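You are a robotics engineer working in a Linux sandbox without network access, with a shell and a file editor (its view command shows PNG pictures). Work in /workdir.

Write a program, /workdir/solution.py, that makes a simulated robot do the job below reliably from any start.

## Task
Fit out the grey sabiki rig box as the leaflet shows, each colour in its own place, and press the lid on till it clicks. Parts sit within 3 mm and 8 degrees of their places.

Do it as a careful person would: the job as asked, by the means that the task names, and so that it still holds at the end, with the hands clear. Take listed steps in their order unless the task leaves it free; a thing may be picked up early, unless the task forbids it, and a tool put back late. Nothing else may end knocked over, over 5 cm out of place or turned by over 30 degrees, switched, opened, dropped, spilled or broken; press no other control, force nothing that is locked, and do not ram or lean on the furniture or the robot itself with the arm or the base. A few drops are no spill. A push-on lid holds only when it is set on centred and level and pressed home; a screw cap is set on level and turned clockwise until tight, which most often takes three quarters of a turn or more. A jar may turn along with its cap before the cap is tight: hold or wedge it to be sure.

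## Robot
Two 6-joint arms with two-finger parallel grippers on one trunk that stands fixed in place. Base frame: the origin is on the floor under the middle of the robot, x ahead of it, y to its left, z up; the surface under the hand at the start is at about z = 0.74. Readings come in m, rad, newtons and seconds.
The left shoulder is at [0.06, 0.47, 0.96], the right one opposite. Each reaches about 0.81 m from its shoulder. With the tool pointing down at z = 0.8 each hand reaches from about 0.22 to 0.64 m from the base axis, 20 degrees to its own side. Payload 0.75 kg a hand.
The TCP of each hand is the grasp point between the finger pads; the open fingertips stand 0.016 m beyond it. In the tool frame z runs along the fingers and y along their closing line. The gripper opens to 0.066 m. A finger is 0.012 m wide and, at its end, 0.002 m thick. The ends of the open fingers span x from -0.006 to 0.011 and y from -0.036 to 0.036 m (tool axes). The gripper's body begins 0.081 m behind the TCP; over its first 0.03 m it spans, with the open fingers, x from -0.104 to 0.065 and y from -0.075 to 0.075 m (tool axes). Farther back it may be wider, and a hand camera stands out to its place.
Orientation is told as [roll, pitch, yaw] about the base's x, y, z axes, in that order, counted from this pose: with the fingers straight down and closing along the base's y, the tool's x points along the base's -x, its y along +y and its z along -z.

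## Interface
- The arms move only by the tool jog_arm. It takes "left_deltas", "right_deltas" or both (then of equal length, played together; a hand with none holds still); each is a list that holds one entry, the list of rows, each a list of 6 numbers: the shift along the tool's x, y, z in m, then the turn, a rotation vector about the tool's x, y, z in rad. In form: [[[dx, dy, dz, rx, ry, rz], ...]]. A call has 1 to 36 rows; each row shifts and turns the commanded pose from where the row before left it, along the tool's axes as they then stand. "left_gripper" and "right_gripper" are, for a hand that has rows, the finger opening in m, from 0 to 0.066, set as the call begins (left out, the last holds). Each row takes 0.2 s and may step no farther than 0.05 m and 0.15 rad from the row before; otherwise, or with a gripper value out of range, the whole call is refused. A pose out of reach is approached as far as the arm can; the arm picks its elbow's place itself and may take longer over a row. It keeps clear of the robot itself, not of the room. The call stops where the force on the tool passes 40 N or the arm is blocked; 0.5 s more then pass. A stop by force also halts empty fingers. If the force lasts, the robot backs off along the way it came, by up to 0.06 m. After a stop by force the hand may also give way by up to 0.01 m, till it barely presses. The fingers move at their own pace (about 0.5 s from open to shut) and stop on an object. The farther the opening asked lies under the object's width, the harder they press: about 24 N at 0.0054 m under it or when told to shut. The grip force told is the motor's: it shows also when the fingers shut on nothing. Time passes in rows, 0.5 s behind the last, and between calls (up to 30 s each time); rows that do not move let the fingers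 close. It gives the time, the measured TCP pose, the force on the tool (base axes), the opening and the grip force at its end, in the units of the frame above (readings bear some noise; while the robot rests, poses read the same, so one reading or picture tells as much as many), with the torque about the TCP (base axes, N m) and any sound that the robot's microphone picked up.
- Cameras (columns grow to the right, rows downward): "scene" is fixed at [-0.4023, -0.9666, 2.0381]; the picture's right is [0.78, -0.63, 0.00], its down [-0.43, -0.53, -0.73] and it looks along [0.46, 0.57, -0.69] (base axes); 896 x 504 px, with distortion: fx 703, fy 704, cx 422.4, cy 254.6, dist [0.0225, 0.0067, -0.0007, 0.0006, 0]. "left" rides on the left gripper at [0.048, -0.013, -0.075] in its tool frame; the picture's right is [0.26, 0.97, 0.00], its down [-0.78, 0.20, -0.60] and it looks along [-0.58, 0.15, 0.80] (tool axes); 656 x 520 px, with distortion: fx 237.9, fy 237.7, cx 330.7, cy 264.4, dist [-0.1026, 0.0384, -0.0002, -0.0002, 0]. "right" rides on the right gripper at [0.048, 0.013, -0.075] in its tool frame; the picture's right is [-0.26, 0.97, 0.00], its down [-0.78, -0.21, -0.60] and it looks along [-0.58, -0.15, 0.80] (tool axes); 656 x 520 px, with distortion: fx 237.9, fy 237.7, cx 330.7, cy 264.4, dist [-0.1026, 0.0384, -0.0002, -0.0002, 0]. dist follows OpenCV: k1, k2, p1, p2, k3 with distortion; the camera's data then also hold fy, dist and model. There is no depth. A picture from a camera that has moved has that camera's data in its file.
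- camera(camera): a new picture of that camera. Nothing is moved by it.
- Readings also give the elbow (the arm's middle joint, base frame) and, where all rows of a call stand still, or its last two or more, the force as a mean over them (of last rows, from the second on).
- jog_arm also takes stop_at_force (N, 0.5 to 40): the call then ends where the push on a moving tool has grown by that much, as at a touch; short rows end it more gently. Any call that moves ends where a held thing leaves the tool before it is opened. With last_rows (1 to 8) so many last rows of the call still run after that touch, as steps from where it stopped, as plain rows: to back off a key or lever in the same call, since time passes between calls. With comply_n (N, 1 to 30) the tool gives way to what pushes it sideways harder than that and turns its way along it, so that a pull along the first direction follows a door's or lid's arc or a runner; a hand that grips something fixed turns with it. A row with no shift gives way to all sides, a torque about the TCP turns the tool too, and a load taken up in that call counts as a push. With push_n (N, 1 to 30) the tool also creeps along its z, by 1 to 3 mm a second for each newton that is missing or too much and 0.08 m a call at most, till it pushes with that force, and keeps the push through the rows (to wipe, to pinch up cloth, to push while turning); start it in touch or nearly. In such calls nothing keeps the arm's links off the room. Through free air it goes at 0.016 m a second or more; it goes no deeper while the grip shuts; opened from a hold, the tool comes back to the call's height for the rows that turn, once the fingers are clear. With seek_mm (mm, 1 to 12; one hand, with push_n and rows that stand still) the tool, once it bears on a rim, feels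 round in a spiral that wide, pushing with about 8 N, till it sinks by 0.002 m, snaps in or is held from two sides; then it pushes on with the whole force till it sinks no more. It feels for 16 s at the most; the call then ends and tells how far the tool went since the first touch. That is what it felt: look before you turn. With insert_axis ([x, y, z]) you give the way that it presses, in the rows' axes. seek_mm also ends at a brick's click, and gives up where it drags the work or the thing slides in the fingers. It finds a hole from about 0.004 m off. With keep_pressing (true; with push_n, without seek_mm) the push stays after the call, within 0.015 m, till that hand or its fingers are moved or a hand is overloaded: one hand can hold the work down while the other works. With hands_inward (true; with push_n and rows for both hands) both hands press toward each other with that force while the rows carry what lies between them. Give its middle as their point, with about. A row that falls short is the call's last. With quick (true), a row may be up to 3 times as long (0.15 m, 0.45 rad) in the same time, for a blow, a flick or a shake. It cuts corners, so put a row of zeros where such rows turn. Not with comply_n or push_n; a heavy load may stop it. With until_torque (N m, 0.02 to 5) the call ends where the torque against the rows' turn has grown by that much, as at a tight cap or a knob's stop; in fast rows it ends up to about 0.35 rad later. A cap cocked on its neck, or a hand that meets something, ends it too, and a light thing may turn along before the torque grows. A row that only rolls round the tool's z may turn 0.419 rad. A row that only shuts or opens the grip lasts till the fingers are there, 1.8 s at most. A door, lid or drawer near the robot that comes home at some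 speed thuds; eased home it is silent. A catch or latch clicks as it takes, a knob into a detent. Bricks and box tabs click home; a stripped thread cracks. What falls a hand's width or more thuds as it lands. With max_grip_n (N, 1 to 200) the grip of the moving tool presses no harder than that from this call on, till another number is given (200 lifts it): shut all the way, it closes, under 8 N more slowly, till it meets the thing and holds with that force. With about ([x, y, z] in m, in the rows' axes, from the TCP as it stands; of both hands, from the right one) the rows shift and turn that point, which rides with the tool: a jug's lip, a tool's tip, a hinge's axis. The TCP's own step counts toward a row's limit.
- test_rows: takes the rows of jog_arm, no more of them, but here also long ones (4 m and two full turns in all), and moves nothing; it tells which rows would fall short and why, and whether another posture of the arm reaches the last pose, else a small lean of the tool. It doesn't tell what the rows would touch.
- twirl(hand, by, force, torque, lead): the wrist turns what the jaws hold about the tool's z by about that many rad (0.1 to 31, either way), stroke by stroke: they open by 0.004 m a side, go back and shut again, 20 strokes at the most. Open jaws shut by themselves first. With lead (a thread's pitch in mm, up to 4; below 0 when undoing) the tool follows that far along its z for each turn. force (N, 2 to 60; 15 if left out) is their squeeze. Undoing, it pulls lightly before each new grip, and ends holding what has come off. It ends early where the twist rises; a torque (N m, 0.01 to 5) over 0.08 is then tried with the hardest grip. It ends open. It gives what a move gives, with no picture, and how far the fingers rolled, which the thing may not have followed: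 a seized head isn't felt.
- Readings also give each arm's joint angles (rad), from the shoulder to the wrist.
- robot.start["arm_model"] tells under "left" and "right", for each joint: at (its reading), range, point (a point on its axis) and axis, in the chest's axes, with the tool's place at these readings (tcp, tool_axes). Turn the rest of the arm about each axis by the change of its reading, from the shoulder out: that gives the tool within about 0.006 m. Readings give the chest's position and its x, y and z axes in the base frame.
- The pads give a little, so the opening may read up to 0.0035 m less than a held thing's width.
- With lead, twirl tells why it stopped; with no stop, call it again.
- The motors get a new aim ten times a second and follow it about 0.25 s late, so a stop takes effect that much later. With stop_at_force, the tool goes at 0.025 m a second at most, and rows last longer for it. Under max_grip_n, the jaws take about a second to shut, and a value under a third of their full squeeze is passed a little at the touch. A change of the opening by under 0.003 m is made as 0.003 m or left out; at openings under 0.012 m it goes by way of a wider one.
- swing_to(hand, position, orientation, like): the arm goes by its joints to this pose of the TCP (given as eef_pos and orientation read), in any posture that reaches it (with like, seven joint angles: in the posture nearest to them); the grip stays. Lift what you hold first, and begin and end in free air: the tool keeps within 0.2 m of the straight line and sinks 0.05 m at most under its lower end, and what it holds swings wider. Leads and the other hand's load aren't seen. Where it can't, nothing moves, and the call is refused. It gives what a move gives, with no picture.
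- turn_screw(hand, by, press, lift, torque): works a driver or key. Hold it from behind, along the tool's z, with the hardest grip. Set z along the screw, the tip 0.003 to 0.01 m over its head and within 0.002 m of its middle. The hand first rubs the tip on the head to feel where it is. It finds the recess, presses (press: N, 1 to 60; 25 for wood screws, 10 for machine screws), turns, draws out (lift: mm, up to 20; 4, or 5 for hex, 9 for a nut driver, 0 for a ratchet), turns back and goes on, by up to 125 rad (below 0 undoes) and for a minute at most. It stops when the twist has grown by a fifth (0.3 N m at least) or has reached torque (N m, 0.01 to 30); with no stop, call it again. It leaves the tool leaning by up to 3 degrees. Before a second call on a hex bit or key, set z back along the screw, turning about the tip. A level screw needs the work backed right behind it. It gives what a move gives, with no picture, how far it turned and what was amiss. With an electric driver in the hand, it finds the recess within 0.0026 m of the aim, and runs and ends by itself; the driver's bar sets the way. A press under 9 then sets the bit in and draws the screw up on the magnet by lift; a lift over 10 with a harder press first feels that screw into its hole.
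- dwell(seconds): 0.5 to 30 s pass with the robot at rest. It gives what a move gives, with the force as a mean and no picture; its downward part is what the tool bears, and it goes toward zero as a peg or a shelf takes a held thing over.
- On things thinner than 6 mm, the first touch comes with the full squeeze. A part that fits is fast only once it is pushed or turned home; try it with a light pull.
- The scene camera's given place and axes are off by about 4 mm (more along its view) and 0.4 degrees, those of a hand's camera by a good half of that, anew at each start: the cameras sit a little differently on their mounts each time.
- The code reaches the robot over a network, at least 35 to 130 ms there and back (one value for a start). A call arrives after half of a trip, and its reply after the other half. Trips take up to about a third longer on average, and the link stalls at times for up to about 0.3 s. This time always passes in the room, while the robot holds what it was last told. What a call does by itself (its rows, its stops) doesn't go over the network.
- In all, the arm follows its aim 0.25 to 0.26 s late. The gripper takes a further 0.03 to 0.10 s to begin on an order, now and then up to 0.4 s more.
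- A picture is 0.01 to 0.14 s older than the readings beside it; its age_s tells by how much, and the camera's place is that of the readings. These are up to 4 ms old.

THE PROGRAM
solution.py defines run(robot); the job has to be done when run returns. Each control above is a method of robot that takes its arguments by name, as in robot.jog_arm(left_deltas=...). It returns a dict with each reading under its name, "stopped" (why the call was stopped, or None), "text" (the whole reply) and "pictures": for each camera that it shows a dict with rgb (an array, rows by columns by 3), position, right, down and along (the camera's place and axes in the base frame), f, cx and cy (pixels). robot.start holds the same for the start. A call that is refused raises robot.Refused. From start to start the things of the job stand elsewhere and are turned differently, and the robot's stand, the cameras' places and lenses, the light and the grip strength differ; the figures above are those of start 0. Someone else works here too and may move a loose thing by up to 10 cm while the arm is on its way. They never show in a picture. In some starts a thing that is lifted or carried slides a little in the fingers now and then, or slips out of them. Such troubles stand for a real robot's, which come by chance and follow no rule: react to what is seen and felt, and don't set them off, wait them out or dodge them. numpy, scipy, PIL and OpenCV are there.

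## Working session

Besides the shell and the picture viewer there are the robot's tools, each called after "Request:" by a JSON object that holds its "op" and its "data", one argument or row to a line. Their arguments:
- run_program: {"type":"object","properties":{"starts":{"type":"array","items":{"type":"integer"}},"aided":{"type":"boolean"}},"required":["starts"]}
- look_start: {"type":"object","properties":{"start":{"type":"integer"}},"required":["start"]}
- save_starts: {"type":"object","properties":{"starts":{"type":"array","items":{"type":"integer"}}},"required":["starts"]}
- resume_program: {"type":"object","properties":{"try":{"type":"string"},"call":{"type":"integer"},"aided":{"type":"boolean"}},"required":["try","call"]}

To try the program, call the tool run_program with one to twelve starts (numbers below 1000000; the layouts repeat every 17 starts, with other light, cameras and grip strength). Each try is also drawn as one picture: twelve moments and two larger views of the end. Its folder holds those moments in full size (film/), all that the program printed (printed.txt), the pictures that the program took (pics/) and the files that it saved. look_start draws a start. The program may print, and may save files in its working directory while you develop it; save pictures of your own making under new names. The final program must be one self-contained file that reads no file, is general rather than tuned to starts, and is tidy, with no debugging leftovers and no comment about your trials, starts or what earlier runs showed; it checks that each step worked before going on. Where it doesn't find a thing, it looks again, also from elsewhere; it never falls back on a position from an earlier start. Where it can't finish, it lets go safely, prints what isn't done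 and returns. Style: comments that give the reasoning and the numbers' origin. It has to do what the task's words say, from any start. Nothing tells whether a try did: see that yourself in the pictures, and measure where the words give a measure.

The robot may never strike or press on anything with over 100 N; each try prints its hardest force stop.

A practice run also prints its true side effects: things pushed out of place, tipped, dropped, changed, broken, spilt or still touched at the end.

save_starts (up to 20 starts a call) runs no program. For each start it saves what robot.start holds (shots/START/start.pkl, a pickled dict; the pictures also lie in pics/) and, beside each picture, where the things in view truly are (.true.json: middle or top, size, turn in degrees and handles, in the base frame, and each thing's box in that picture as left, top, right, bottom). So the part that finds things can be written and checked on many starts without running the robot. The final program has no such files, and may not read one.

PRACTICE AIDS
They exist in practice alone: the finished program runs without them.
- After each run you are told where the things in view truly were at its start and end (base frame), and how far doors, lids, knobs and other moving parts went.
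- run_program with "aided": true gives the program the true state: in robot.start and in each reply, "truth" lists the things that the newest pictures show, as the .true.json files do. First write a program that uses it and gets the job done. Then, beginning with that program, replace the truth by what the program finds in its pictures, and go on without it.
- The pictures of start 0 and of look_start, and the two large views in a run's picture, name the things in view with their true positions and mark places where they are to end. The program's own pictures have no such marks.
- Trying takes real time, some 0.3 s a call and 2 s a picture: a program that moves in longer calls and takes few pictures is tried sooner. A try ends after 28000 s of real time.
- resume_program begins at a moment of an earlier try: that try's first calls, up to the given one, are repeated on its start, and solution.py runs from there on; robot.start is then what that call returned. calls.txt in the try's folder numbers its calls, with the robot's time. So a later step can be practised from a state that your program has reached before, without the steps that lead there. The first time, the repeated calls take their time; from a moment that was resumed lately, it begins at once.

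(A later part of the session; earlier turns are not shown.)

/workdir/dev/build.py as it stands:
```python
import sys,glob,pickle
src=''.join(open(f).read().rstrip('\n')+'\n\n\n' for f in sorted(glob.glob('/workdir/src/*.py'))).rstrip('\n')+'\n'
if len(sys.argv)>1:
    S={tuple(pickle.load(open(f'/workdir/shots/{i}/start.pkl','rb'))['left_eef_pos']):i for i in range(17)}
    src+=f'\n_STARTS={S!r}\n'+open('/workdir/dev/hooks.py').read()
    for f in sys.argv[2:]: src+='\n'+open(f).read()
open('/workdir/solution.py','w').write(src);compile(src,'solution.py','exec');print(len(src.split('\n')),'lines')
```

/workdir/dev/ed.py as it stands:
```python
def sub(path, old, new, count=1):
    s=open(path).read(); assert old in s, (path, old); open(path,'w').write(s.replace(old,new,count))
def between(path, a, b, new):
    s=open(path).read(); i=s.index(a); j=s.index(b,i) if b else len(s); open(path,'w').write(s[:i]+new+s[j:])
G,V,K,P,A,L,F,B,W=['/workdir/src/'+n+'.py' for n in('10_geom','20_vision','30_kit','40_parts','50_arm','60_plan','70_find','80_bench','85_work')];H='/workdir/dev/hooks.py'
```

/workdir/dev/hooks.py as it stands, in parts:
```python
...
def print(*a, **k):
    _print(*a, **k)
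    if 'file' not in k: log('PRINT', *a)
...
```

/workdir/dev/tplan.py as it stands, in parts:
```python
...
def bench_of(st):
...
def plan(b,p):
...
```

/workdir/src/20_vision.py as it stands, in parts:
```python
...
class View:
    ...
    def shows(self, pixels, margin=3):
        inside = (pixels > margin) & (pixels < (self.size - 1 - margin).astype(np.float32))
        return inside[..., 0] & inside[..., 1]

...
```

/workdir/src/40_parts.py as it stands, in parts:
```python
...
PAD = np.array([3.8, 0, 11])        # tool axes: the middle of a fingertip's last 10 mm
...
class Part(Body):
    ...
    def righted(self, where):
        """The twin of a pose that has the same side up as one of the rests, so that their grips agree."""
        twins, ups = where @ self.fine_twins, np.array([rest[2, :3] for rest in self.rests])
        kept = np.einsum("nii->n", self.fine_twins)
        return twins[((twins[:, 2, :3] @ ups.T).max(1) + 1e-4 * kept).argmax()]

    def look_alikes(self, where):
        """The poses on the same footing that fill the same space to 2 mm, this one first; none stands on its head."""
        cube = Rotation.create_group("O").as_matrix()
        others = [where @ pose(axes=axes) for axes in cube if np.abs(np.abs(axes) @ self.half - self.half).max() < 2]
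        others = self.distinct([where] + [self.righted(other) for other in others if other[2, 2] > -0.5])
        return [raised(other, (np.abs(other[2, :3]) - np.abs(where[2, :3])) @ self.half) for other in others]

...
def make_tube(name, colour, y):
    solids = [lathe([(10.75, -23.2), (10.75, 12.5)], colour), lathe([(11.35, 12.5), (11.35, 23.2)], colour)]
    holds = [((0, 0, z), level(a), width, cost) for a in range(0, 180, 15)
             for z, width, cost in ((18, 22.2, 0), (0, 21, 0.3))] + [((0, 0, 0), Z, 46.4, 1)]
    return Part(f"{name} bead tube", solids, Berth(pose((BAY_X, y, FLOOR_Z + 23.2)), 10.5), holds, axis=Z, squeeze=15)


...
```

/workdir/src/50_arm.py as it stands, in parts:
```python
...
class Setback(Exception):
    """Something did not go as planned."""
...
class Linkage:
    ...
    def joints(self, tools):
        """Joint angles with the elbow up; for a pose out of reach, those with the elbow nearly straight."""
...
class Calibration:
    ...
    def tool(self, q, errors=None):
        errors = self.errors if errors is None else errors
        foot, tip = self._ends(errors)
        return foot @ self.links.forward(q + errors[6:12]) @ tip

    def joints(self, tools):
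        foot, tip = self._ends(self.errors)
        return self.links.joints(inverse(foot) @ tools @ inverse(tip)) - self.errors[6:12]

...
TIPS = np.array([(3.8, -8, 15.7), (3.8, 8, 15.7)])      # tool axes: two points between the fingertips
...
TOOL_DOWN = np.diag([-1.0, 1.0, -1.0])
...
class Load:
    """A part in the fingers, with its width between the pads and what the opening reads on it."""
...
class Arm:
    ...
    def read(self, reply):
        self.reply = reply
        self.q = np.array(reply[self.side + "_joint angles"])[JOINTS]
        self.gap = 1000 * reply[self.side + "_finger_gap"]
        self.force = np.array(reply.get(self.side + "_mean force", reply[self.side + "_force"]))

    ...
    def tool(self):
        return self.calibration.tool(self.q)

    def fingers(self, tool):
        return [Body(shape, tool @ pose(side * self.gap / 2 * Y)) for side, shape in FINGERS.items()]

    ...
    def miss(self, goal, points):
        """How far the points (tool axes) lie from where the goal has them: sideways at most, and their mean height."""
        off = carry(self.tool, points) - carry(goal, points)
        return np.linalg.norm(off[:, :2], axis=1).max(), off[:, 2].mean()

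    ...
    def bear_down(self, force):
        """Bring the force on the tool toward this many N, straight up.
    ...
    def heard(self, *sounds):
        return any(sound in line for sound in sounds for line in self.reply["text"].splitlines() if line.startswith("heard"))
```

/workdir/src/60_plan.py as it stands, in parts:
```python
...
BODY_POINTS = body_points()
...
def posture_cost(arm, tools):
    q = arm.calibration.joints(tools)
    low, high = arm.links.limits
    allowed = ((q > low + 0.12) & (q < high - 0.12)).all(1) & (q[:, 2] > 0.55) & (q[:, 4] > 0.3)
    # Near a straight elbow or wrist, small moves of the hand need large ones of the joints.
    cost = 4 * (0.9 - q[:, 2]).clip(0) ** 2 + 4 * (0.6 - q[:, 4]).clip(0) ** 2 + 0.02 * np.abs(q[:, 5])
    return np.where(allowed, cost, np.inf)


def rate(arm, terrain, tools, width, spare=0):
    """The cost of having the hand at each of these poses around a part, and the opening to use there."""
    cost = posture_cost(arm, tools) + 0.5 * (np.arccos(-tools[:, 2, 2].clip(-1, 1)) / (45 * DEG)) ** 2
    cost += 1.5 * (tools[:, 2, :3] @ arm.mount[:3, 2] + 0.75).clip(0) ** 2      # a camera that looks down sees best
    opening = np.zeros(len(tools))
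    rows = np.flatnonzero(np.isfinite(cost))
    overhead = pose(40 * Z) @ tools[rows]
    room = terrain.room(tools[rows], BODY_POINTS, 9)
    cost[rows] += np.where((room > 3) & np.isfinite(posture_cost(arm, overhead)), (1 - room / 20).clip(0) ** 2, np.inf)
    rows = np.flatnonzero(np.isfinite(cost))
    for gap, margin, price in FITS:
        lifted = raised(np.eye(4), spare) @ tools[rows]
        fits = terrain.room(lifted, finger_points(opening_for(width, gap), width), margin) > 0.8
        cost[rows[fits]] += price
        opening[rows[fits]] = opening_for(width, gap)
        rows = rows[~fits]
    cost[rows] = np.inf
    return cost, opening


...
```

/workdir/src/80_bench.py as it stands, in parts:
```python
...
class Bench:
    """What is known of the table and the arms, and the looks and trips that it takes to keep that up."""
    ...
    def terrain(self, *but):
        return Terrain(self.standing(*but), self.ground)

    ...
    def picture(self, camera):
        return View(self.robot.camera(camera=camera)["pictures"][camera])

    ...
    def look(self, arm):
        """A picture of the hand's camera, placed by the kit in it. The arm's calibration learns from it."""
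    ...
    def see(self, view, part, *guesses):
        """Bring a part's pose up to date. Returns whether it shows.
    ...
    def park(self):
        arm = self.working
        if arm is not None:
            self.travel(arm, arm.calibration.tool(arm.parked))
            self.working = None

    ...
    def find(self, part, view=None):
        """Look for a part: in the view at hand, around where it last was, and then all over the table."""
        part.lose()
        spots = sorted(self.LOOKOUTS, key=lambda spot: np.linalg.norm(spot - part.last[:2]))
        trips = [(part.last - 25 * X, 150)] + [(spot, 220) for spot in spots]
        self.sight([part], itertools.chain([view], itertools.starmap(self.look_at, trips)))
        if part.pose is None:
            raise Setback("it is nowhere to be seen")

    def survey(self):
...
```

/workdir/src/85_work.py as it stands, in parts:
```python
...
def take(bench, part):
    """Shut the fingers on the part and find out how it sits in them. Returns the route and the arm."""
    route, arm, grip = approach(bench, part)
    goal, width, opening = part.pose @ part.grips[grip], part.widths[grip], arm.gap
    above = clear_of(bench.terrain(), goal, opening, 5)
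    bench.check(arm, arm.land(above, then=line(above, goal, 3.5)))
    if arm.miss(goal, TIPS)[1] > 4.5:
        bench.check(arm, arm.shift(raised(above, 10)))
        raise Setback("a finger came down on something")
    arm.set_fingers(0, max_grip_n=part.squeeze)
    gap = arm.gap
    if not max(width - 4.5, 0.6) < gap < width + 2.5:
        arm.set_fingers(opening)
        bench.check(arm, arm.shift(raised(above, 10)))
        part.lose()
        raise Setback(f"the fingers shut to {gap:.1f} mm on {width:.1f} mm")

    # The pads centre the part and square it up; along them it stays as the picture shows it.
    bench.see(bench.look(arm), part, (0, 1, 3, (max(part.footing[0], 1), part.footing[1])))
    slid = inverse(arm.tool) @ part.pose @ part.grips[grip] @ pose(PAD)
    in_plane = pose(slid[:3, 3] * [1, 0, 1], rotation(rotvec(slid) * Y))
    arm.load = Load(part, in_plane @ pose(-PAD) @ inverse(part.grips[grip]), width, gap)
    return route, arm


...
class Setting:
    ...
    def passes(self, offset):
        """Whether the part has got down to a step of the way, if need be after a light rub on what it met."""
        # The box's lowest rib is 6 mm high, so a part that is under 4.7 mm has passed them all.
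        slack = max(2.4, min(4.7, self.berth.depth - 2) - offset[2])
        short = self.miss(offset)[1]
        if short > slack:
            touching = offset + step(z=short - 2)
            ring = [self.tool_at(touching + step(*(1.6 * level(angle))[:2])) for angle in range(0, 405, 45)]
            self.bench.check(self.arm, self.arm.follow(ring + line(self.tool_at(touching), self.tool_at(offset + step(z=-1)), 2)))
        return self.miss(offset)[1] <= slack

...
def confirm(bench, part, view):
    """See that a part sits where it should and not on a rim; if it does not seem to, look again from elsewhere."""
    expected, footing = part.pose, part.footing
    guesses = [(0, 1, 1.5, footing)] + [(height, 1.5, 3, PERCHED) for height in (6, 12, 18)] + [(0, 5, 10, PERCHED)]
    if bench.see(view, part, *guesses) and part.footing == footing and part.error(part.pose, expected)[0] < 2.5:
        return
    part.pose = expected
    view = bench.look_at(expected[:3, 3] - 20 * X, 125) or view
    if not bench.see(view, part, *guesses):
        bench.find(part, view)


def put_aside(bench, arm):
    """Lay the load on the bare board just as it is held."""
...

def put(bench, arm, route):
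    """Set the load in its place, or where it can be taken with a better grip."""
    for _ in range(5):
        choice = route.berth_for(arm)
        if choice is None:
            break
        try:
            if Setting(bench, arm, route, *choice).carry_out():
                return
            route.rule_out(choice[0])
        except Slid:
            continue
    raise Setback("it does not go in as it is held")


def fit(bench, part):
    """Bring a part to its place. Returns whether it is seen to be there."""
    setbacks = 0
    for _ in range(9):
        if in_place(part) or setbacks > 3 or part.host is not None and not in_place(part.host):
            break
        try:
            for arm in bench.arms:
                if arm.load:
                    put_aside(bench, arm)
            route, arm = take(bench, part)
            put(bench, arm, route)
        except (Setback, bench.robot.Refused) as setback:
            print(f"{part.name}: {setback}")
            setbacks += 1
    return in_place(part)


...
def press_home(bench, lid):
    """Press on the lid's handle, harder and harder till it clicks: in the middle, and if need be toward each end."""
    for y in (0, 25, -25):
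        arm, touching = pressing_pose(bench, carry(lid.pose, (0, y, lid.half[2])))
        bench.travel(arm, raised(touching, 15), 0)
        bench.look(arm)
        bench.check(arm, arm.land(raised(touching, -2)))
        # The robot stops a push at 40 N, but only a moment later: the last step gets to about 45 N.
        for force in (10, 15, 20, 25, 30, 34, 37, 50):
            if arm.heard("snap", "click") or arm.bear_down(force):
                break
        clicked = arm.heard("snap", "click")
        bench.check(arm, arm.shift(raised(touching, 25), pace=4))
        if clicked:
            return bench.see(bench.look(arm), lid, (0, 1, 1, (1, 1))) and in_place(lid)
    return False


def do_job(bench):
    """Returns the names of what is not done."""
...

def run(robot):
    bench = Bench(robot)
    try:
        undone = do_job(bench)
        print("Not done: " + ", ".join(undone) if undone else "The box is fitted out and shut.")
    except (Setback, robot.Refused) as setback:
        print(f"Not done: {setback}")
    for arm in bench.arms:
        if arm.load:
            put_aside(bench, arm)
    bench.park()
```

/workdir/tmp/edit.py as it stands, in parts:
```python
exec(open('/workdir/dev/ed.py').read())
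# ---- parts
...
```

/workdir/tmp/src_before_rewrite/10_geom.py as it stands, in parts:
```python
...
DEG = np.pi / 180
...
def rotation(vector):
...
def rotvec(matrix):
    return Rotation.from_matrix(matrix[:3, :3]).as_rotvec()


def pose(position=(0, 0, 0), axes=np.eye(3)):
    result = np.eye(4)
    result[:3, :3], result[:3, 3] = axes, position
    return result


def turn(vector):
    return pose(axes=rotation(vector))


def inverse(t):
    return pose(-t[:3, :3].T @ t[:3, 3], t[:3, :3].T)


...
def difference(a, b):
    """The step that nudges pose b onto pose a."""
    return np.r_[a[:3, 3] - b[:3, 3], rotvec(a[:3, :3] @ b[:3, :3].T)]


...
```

```bash
cd /workdir && cat > tmp/ed1.py <<'E'
exec(open('/workdir/dev/ed.py').read())
sub(L,'''    allowed = ((q > low + 0.12) & (q < high - 0.12)).all(1) & (q[:, 2] > 0.55) & (q[:, 4] > 0.3)
    # Near a straight elbow or wrist, small moves of the hand need large ones of the joints.
    cost = 4 * (0.9 - q[:, 2]).clip(0) ** 2 + 4 * (0.6 - q[:, 4]).clip(0) ** 2 + 0.02 * np.abs(q[:, 5])
    return np.where(allowed, cost, np.inf)''','''    spare = np.minimum(q - low, high - q).min(1)
    # Near a straight elbow or wrist, small moves of the hand need large ones of the joints.
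    cost = 4 * (0.9 - q[:, 2]).clip(0) ** 2 + 4 * (0.6 - q[:, 4]).clip(0) ** 2 + 0.02 * np.abs(q[:, 5])
    cost += 100 * (0.15 - spare).clip(0) ** 2
    return np.where((spare > 0.035) & (q[:, 2] > 0.55) & (q[:, 4] > 0.3), cost, np.inf)''')
sub(P,'''for z, width, cost in ((18, 22.2, 0), (0, 21, 0.3))] +''','''for z, width, cost in ((18, 22.2, 0), (0, 21, 0.3), (7, 21, 0.6), (-9, 21, 0.6))] +''')
sub(W,'''    # The pads centre the part and square it up; along them it stays as the picture shows it.
    bench.see(bench.look(arm), part, (0, 1, 3, (max(part.footing[0], 1), part.footing[1])))
    slid = inverse(arm.tool) @ part.pose @ part.grips[grip] @ pose(PAD)
    in_plane = pose(slid[:3, 3] * [1, 0, 1], rotation(rotvec(slid) * Y))
    arm.load = Load(part, in_plane @ pose(-PAD) @ inverse(part.grips[grip]), width, gap)
    return route, arm
''','''    # Between sides that differ by 2 mm, as the carton's do, the opening decides better than any picture.
    for alike in part.look_alikes(part.pose):
        other = width + 2 * (np.abs(goal[:3, 1] @ alike[:3, :3]) - np.abs(goal[:3, 1] @ part.pose[:3, :3])) @ part.half
        if part.axis is None and abs(other - gap) < abs(width - gap) - 1:
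            part.pose, width = alike, other
    planned = inverse(part.pose) @ goal

    # The pads centre the part and square it up; along them it stays as the picture shows it.
    bench.see(bench.look(arm), part, (0, 1, 3, (max(part.footing[0], 1), part.footing[1])))
    slid = inverse(arm.tool) @ part.pose @ planned @ pose(PAD)
    in_plane = pose(slid[:3, 3] * [1, 0, 1], rotation(rotvec(slid) * Y))
    arm.load = Load(part, in_plane @ pose(-PAD) @ inverse(planned), width, gap)
    return route, arm
''')
sub(W,'''        slack = max(2.4, min(4.7, self.berth.depth - 2) - offset[2])
''','''        # On the bare board there is nothing to pass: a part that stops early just sits lower in the fingers.
        slack = max(2.4, min(4.7, self.berth.depth - 2) - offset[2]) if self.berth.depth else 8
''')
E
python3 tmp/ed1.py
cat > dev/tmc.py <<'E'
# plan feasibility of single parts under random calibration errors
exec(open('/workdir/dev/tplan.py').read().split("if __name__")[0])
rng=np.random.default_rng(1)
st=int(sys.argv[1]);key=sys.argv[2]
for k in range(int(sys.argv[3])):
    b=bench_of(st)
    for a in b.arms:
        w,v=np.linalg.eigh(a.calibration.doubt);T0=a.calibration.tool(a.q)
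        while True:
            a.calibration.errors=v@(np.sqrt(w.clip(0))*rng.normal(size=18))*0.8
            q=a.links.joints(pose((480,0,800),TOOL_DOWN));d=difference(a.calibration.tool(q),a.calibration.tool(q,np.zeros(18)))
            if np.linalg.norm(d[:3])<14: break
        if a.side=='right': D=d
    for p in b.parts:
        if key in p.name: break
        p.pose=p.place
    if k%2 and 'tube' in key: p.pose=p.righted(pose(p.pose[:3,3])@turn(Z*np.pi)@pose(axes=p.pose[:3,:3]))
    t=time.time();print(st,k,D[:3].round(),(D[3:]/DEG).round(),plan(b,p),'%.1fs'%(time.time()-t),flush=True)
E
python3 dev/tmc.py 4 pink 12 > tmp/m4.txt & python3 dev/tmc.py 0 carton 6;python3 dev/tmc.py 3 'green bead' 4; python3 dev/tmc.py 16 'green bead' 4; wait; cat tmp/m4.txt
```

```text
0 0 [-11.  -4.   1.] [-1.  1. -2.] r22>22@-137,-322+r52>37 1.1s
0 1 [ 9. -5.  4.] [-3.  3. -2.] r22>22@-137,-322+r52>37 1.0s
0 2 [-9.  6. -1.] [-1. -2.  3.] r22>22@-137,-322+r52>37 1.0s
0 3 [-4. -0.  4.] [2. 3. 1.] r22>22@-137,-322+r52>37 0.9s
0 4 [ 1. 11.  5.] [ 2. -3.  0.] r22>22@-137,-322+r52>37 1.0s
0 5 [ 3. -6. -1.] [-1. -3. -3.] r22>22@-137,-322+r52>37 1.3s
3 0 [-11.  -0.   3.] [ 0.  0. -3.] r21>21@-136,-135+r37>52 3.3s
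3 1 [ 2. -9. -3.] [2. 0. 2.] r16>16@-136,-135+r37>52 3.4s
3 2 [-11.   1.  -2.] [-0. -0. -3.] r16>16@-136,-135+r37>52 3.3s
3 3 [10.  5.  1.] [ 3. -0. -2.] r16>16@-136,-135+r37>52 2.5s
16 0 [-10.   0.   3.] [-1. -1. -2.] r26>26@-136,-135+r37>52 2.6s
16 1 [-5. -3. 11.] [-3. -3.  1.] r21>21@-136,-135+r37>52 3.1s
16 2 [-7.  5. -1.] [2. 0. 1.] r30>30@-124,67+l44>45 2.9s
16 3 [-4. 11.  3.] [1. 1. 5.] r14>15@-136,-135+r37>52 3.1s
4 0 [-8. -1.  4.] [-1.  2. -0.] r26>26@-124,67+r37>52 3.1s
4 1 [-5. -9.  7.] [-3.  1.  6.] r26>26@-124,67+r37>52 3.3s
4 2 [-9. -5.  5.] [-5.  1. -1.] r26>26@-124,67+l37>52 2.7s
4 3 [ 5. -1. 10.] [-1.  2.  1.] r26>26@-124,67+r37>52 2.7s
4 4 [6. 1. 0.] [-1.  2. -3.] r26>26@-124,67+r37>52 3.2s
4 5 [ 3. -5. -7.] [2. 3. 3.] r26>26@-124,67+r37>52 3.4s
4 6 [ 6.  4. -1.] [-2.  1.  5.] r21>21@-136,-135+r37>52 2.6s
4 7 [  2.  -4. -13.] [-3.  3.  1.] r26>26@-124,67+l37>52 3.5s
4 8 [ 3.  7. -2.] [ 1. -2. -0.] r30>30@-124,67+r37>52 3.4s
4 9 [-2.  2. -2.] [ 0. -1. -0.] r26>26@-124,67+r37>52 2.8s
4 10 [-12.   2.   6.] [-0. -3.  1.] NOPICK*** 2.9s
4 11 [ 7.  2. 10.] [1. 1. 1.] r26>26@-124,67+l37>52 3.4s
```

```bash
cd /workdir && cat > tmp/ed1.py <<'E'
exec(open('/workdir/dev/ed.py').read())
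sub(L,'''    overhead = pose(40 * Z) @ tools[rows]
    room = terrain.room(tools[rows], BODY_POINTS, 9)
    cost[rows] += np.where((room > 3) & np.isfinite(posture_cost(arm, overhead)), (1 - room / 20).clip(0) ** 2, np.inf)
''','''    # The body should keep 9 mm off everything; it may come nearer only where nothing else will do.
    wide, narrow = (terrain.room(tools[rows], BODY_POINTS, margin) for margin in (9, 4))
    cost[rows] += np.where(wide > 3, (1 - wide / 20).clip(0) ** 2, np.where(narrow > 0, 6, np.inf))
    cost[rows[np.isinf(posture_cost(arm, pose(40 * Z) @ tools[rows]))]] = np.inf        # the way down from above
''')
sub(B,'''        """Look for a part: in the view at hand, around where it last was, and then all over the table."""''',
 '''        """Look for a part in the view at hand, around where it last was, and all over the table. Returns whether it shows."""''')
sub(B,'''        if part.pose is None:
            raise Setback("it is nowhere to be seen")
''','''        return part.pose is not None
''')
sub(W,'''        if part.pose is None:
            bench.find(part)
''','''        if part.pose is None and not bench.find(part):
            raise Setback("it is nowhere to be seen")
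''')
sub(W,'''    if not bench.see(view, part, *guesses):
        bench.find(part, view)
''','''    if not bench.see(view, part, *guesses) and not bench.find(part, view):
        part.pose, part.footing = expected, footing     # it was felt to go all the way down, and it lies nowhere else
''')
between(W,'def run(robot):',None,'''def run(robot):
    bench = Bench(robot)
    try:
        undone = do_job(bench)
        print("Not done: " + ", ".join(undone) if undone else "The box is fitted out and shut.")
    except (Setback, robot.Refused) as setback:
        print(f"Not done: {setback}")
    for _ in range(3):
        try:
            empty_hands(bench)
            bench.park()
            return
        except (Setback, robot.Refused) as setback:
            print(f"The hands are not clear yet: {setback}")
''')
sub(W,'''            for arm in bench.arms:
                if arm.load:
                    put_aside(bench, arm)
            route, arm''','''            empty_hands(bench)
            route, arm''')
sub(W,'''def put(bench, arm, route):''','''def empty_hands(bench):
    for arm in bench.arms:
        if arm.load:
            put_aside(bench, arm)


def put(bench, arm, route):''')
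E
python3 tmp/ed1.py; python3 dev/build.py dev && (time python3 dev/fake.py 0 > tmp/fake.out 2>&1) 2>&1 | grep real & python3 dev/tmc.py 4 pink 12; wait; tail -5 tmp/fake.out; grep -E 'FIT|PRINT|Error' tmp/fake/log.txt | cut -c1-120
```

```text
2168 lines
4 0 [-8. -1.  4.] [-1.  2. -0.] r26>26@-124,67+r37>52 3.9s
4 1 [-5. -9.  7.] [-3.  1.  6.] r26>26@-124,67+r37>52 3.9s
4 2 [-9. -5.  5.] [-5.  1. -1.] r26>26@-124,67+l37>52 4.1s
4 3 [ 5. -1. 10.] [-1.  2.  1.] r26>26@-124,67+r37>52 3.3s
4 4 [6. 1. 0.] [-1.  2. -3.] r26>26@-124,67+r37>52 4.0s
4 5 [ 3. -5. -7.] [2. 3. 3.] r26>26@-124,67+r37>52 3.4s
4 6 [ 6.  4. -1.] [-2.  1.  5.] r21>21@-136,-135+r37>52 2.9s
4 7 [  2.  -4. -13.] [-3.  3.  1.] r26>26@-124,67+l37>52 2.7s
4 8 [ 3.  7. -2.] [ 1. -2. -0.] r30>30@-124,67+r37>52 3.2s
4 9 [-2.  2. -2.] [ 0. -1. -0.] r26>26@-124,67+r37>52 3.4s
4 10 [-12.   2.   6.] [-0. -3.  1.] r33>59@-137,-322+r7>7 3.9s
4 11 [ 7.  2. 10.] [1. 1. 1.] r26>26@-124,67+l37>52 3.8s
real	2m15.453s
  File "/workdir/solution.py", line 2137, in <lambda>
    _wrap(Arm, 'bear_down', lambda r, s, f: log('    bear', f, s.tool[:3, 3].round(1), 'z', s.tool[:3, 2], 'F', s.force, 'M', s.reply[s.side + '_moment'], 'lag', (1e3 * (s.q - s.links.joints(s.aim))).round().astype(int)))
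                                                                                                                              ~~~~~~~^^^^^^^^^^^^^^^^^^^^
KeyError: 'right_moment'

  37   65.6 == FIT sinker rack True (-1.4 -0.8 -0.0 | -0.6 -1.0 0.1)
  49   91.4 == FIT 16 mm sinker True (0.5 1.2 -0.0 | 0.9 0.3 -0.1)
  61  116.4 == FIT 14 mm sinker True (0.2 0.7 -0.0 | 0.1 -0.6 0.0)
  74  145.8 == FIT 12 mm sinker True (0.6 -0.2 0.0 | 1.7 0.3 0.0)
  86  170.2 == FIT 10 mm sinker True (0.0 -0.2 0.0 | 1.5 -0.2 0.0)
 106  211.4 == FIT long divider True (-1.0 -0.2 0.0 | -1.0 1.1 0.1)
 126  255.8 == FIT short divider True (-1.8 1.2 -0.0 | -0.2 -1.7 -0.1)
 142  281.8 == FIT short divider True (-0.2 0.6 -0.0 | 0.1 -0.1 0.0)
 184  365.0 == FIT snap carton True (-0.5 0.7 -0.0 | 0.7 0.2 -0.3)
 196  387.8 == FIT pink bead tube True (0.4 0.8 0.0 | -0.2 -0.2 0.1)
 208  409.0 == FIT green bead tube True (0.6 -0.5 -0.0 | -1.7 0.2 -0.0)
 238  485.4 == FIT purple winder True (0.3 0.4 -0.0 | 0.2 0.5 0.2)
 267  555.2 == FIT blue winder True (0.1 0.4 -0.0 | 0.1 -0.3 -0.3)
 297  634.8 == FIT teal winder True (-0.1 -0.3 -0.0 | 0.3 -0.1 -0.1)
 310  662.8 == FIT green winder True (0.6 -0.8 -0.1 | -0.3 0.0 0.1)
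 322  690.6 == FIT yellow winder True (0.2 0.5 -0.0 | -0.4 0.3 -0.1)
 334  715.4 == FIT orange winder True (-0.3 0.5 -0.0 | -0.1 -0.3 0.3)
 346  743.0 == FIT red winder True (-0.7 -0.2 -0.0 | -0.2 -0.1 0.2)
 348  746.2 == FIT sinker rack True (-1.7 -0.8 -0.0 | -0.5 -0.1 -0.3)
 361  778.2 == FIT lid True (-0.3 -0.4 -0.0 | 0.0 0.4 0.0)
KeyError: 'right_moment'
```

```bash
cd /workdir && grep -n "_force" dev/fake.py | head; sed -i "s/s.reply\[s.side + '_moment'\]/s.reply.get(s.side + '_moment')/" dev/hooks.py; python3 dev/build.py dev && python3 dev/fake.py 13 > tmp/fake.out 2>&1; tail -3 tmp/fake.out; tail -22 tmp/fake/log.txt | cut -c1-170
```

```text
31:            r[h+'_joint angles']=np.insert(np.round(a.q/.0015)*.0015,2,0).tolist();r[h+'_finger_gap']=a.gap/1000;r[h+'_force']=[0,0,0];r[h+'_finger_force']=0
2168 lines
Not done: the lid's click
 337  721.6     bear 37 [-62.2 -93.8 -99.6] z [-0.1  -0.03 -0.99] F [0 0 0] M None lag [2 5 6 3 0 0]
 338  723.0     bear 50 [ -77.6 -110.6 -141. ] z [-0.14 -0.08 -0.99] F [0 0 0] M None lag [2 7 2 3 1 0]
 341  739.4     move  r at [ -1.8 -29.1 129.6] off (1.3 -0.6 8.4 | 0.3 -0.6 -0.2) lag [ 1 38  8 -3  1 -3] sag [ 0  6 10  4 -2 -4] F [0, 0, 0] gap 0.0
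 342  746.0     land  r at [-181.6 -335.5  218.4] off (0.4 -0.9 -0.8 | -0.2 -0.1 -0.0) lag [ 2  6  5  3 -1 -5] sag [ 0  6 10  4 -2 -4] F [0, 0, 0] gap 0.0
 342  746.0   travel r [-182. -335.  219.] z [ 0.13  0.02 -0.99] q [ 0.53 -0.24  2.04 -0.    1.35  0.53]
 343  750.8     land  l at [  1.1  21.9 112.4] off (-1.0 -0.2 -1.0 | 0.0 0.1 -0.1) lag [-2  4  8 -3  2  4] sag [-1  4 12 -1  0  1] F [0, 0, 0] gap 0.0
 343  750.8   travel l [  2.  22. 113.] z [ 0.18 -0.18 -0.97] q [0.8  0.88 0.83 0.01 1.18 0.05]
 344  750.8    look l score 0.82  news (0.2 0.2 -0.0 | 0.0 -0.0 0.0) off (-0.7 -0.1 -1.0 | 0.1 0.1 -0.1)
 345  752.6     land  l at [ 2.5 22.  96. ] off (0.4 -0.1 -0.4 | -0.0 0.1 0.1) lag [ 1  7  2  0  5 -2] sag [-1  4 13  0  0  1] F [0, 0, 0] gap 0.0
 346  754.0     bear 10 [-0.5 25.3 83. ] z [ 0.16 -0.16 -0.97] F [0 0 0] M None lag [ 1  8 -1  0  2 -2]
 347  755.4     bear 15 [-6.6 31.9 62.6] z [ 0.13 -0.13 -0.98] F [0 0 0] M None lag [ 1  7  1  0 -2 -2]
 348  756.8     bear 20 [-15.8  42.   37.5] z [ 0.09 -0.08 -0.99] F [0 0 0] M None lag [ 1  3 10  1 -3 -2]
 349  758.2     bear 25 [-24.9  53.1   8.3] z [ 0.04 -0.03 -1.  ] F [0 0 0] M None lag [-1  6  3  1 -1 -2]
 350  759.6     bear 30 [-37.2  66.5 -24.8] z [-0.01  0.02 -1.  ] F [0 0 0] M None lag [-1  8  0  2 -1 -2]
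 351  761.0     bear 34 [-52.   82.5 -58.3] z [-0.06  0.08 -0.99] F [0 0 0] M None lag [-1  6  5  2  2 -2]
 352  762.4     bear 37 [-65.9  97.6 -90.9] z [-0.11  0.13 -0.99] F [0 0 0] M None lag [-1  8  0  3  7 -2]
 353  763.8     bear 50 [ -83.4  116.9 -130.5] z [-0.15  0.18 -0.97] F [0 0 0] M None lag [-1  8 -2  2  7 -2]
 356  780.2     move  l at [  3.   21.7 127.3] off (0.9 -0.4 3.9 | -0.2 -0.2 -0.0) lag [-4 44  9  0  2  3] sag [-1  6 10  0  1  1] F [0, 0, 0] gap 0.0
 356  780.2 PRINT Not done: the lid's click
 357  785.0     land  l at [-178.1  327.3  243.8] off (1.0 0.4 0.6 | -0.1 -0.1 -0.0) lag [-2  6  1 -4  4 -5] sag [-1  6 10  0  1  1] F [0, 0, 0] gap 0.0
 357  785.0   travel l [-179.  327.  243.] z [ 0.01  0.01 -1.  ] q [ 0.53 -0.24  2.03  0.    1.35  0.53]
 357  785.0 END
```

```bash
cd /workdir && cat > tmp/ed1.py <<'E'
exec(open('/workdir/dev/ed.py').read())
sub(W,'''            if arm.heard("snap", "click") or arm.bear_down(force):
                break
''','''            off_the_handle = np.linalg.norm(arm.miss(touching, TIPS)) > 12
            if off_the_handle or arm.heard("snap", "click") or arm.bear_down(force):
                break
''')
E
python3 tmp/ed1.py; python3 dev/build.py dev
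```

```text
2169 lines
```

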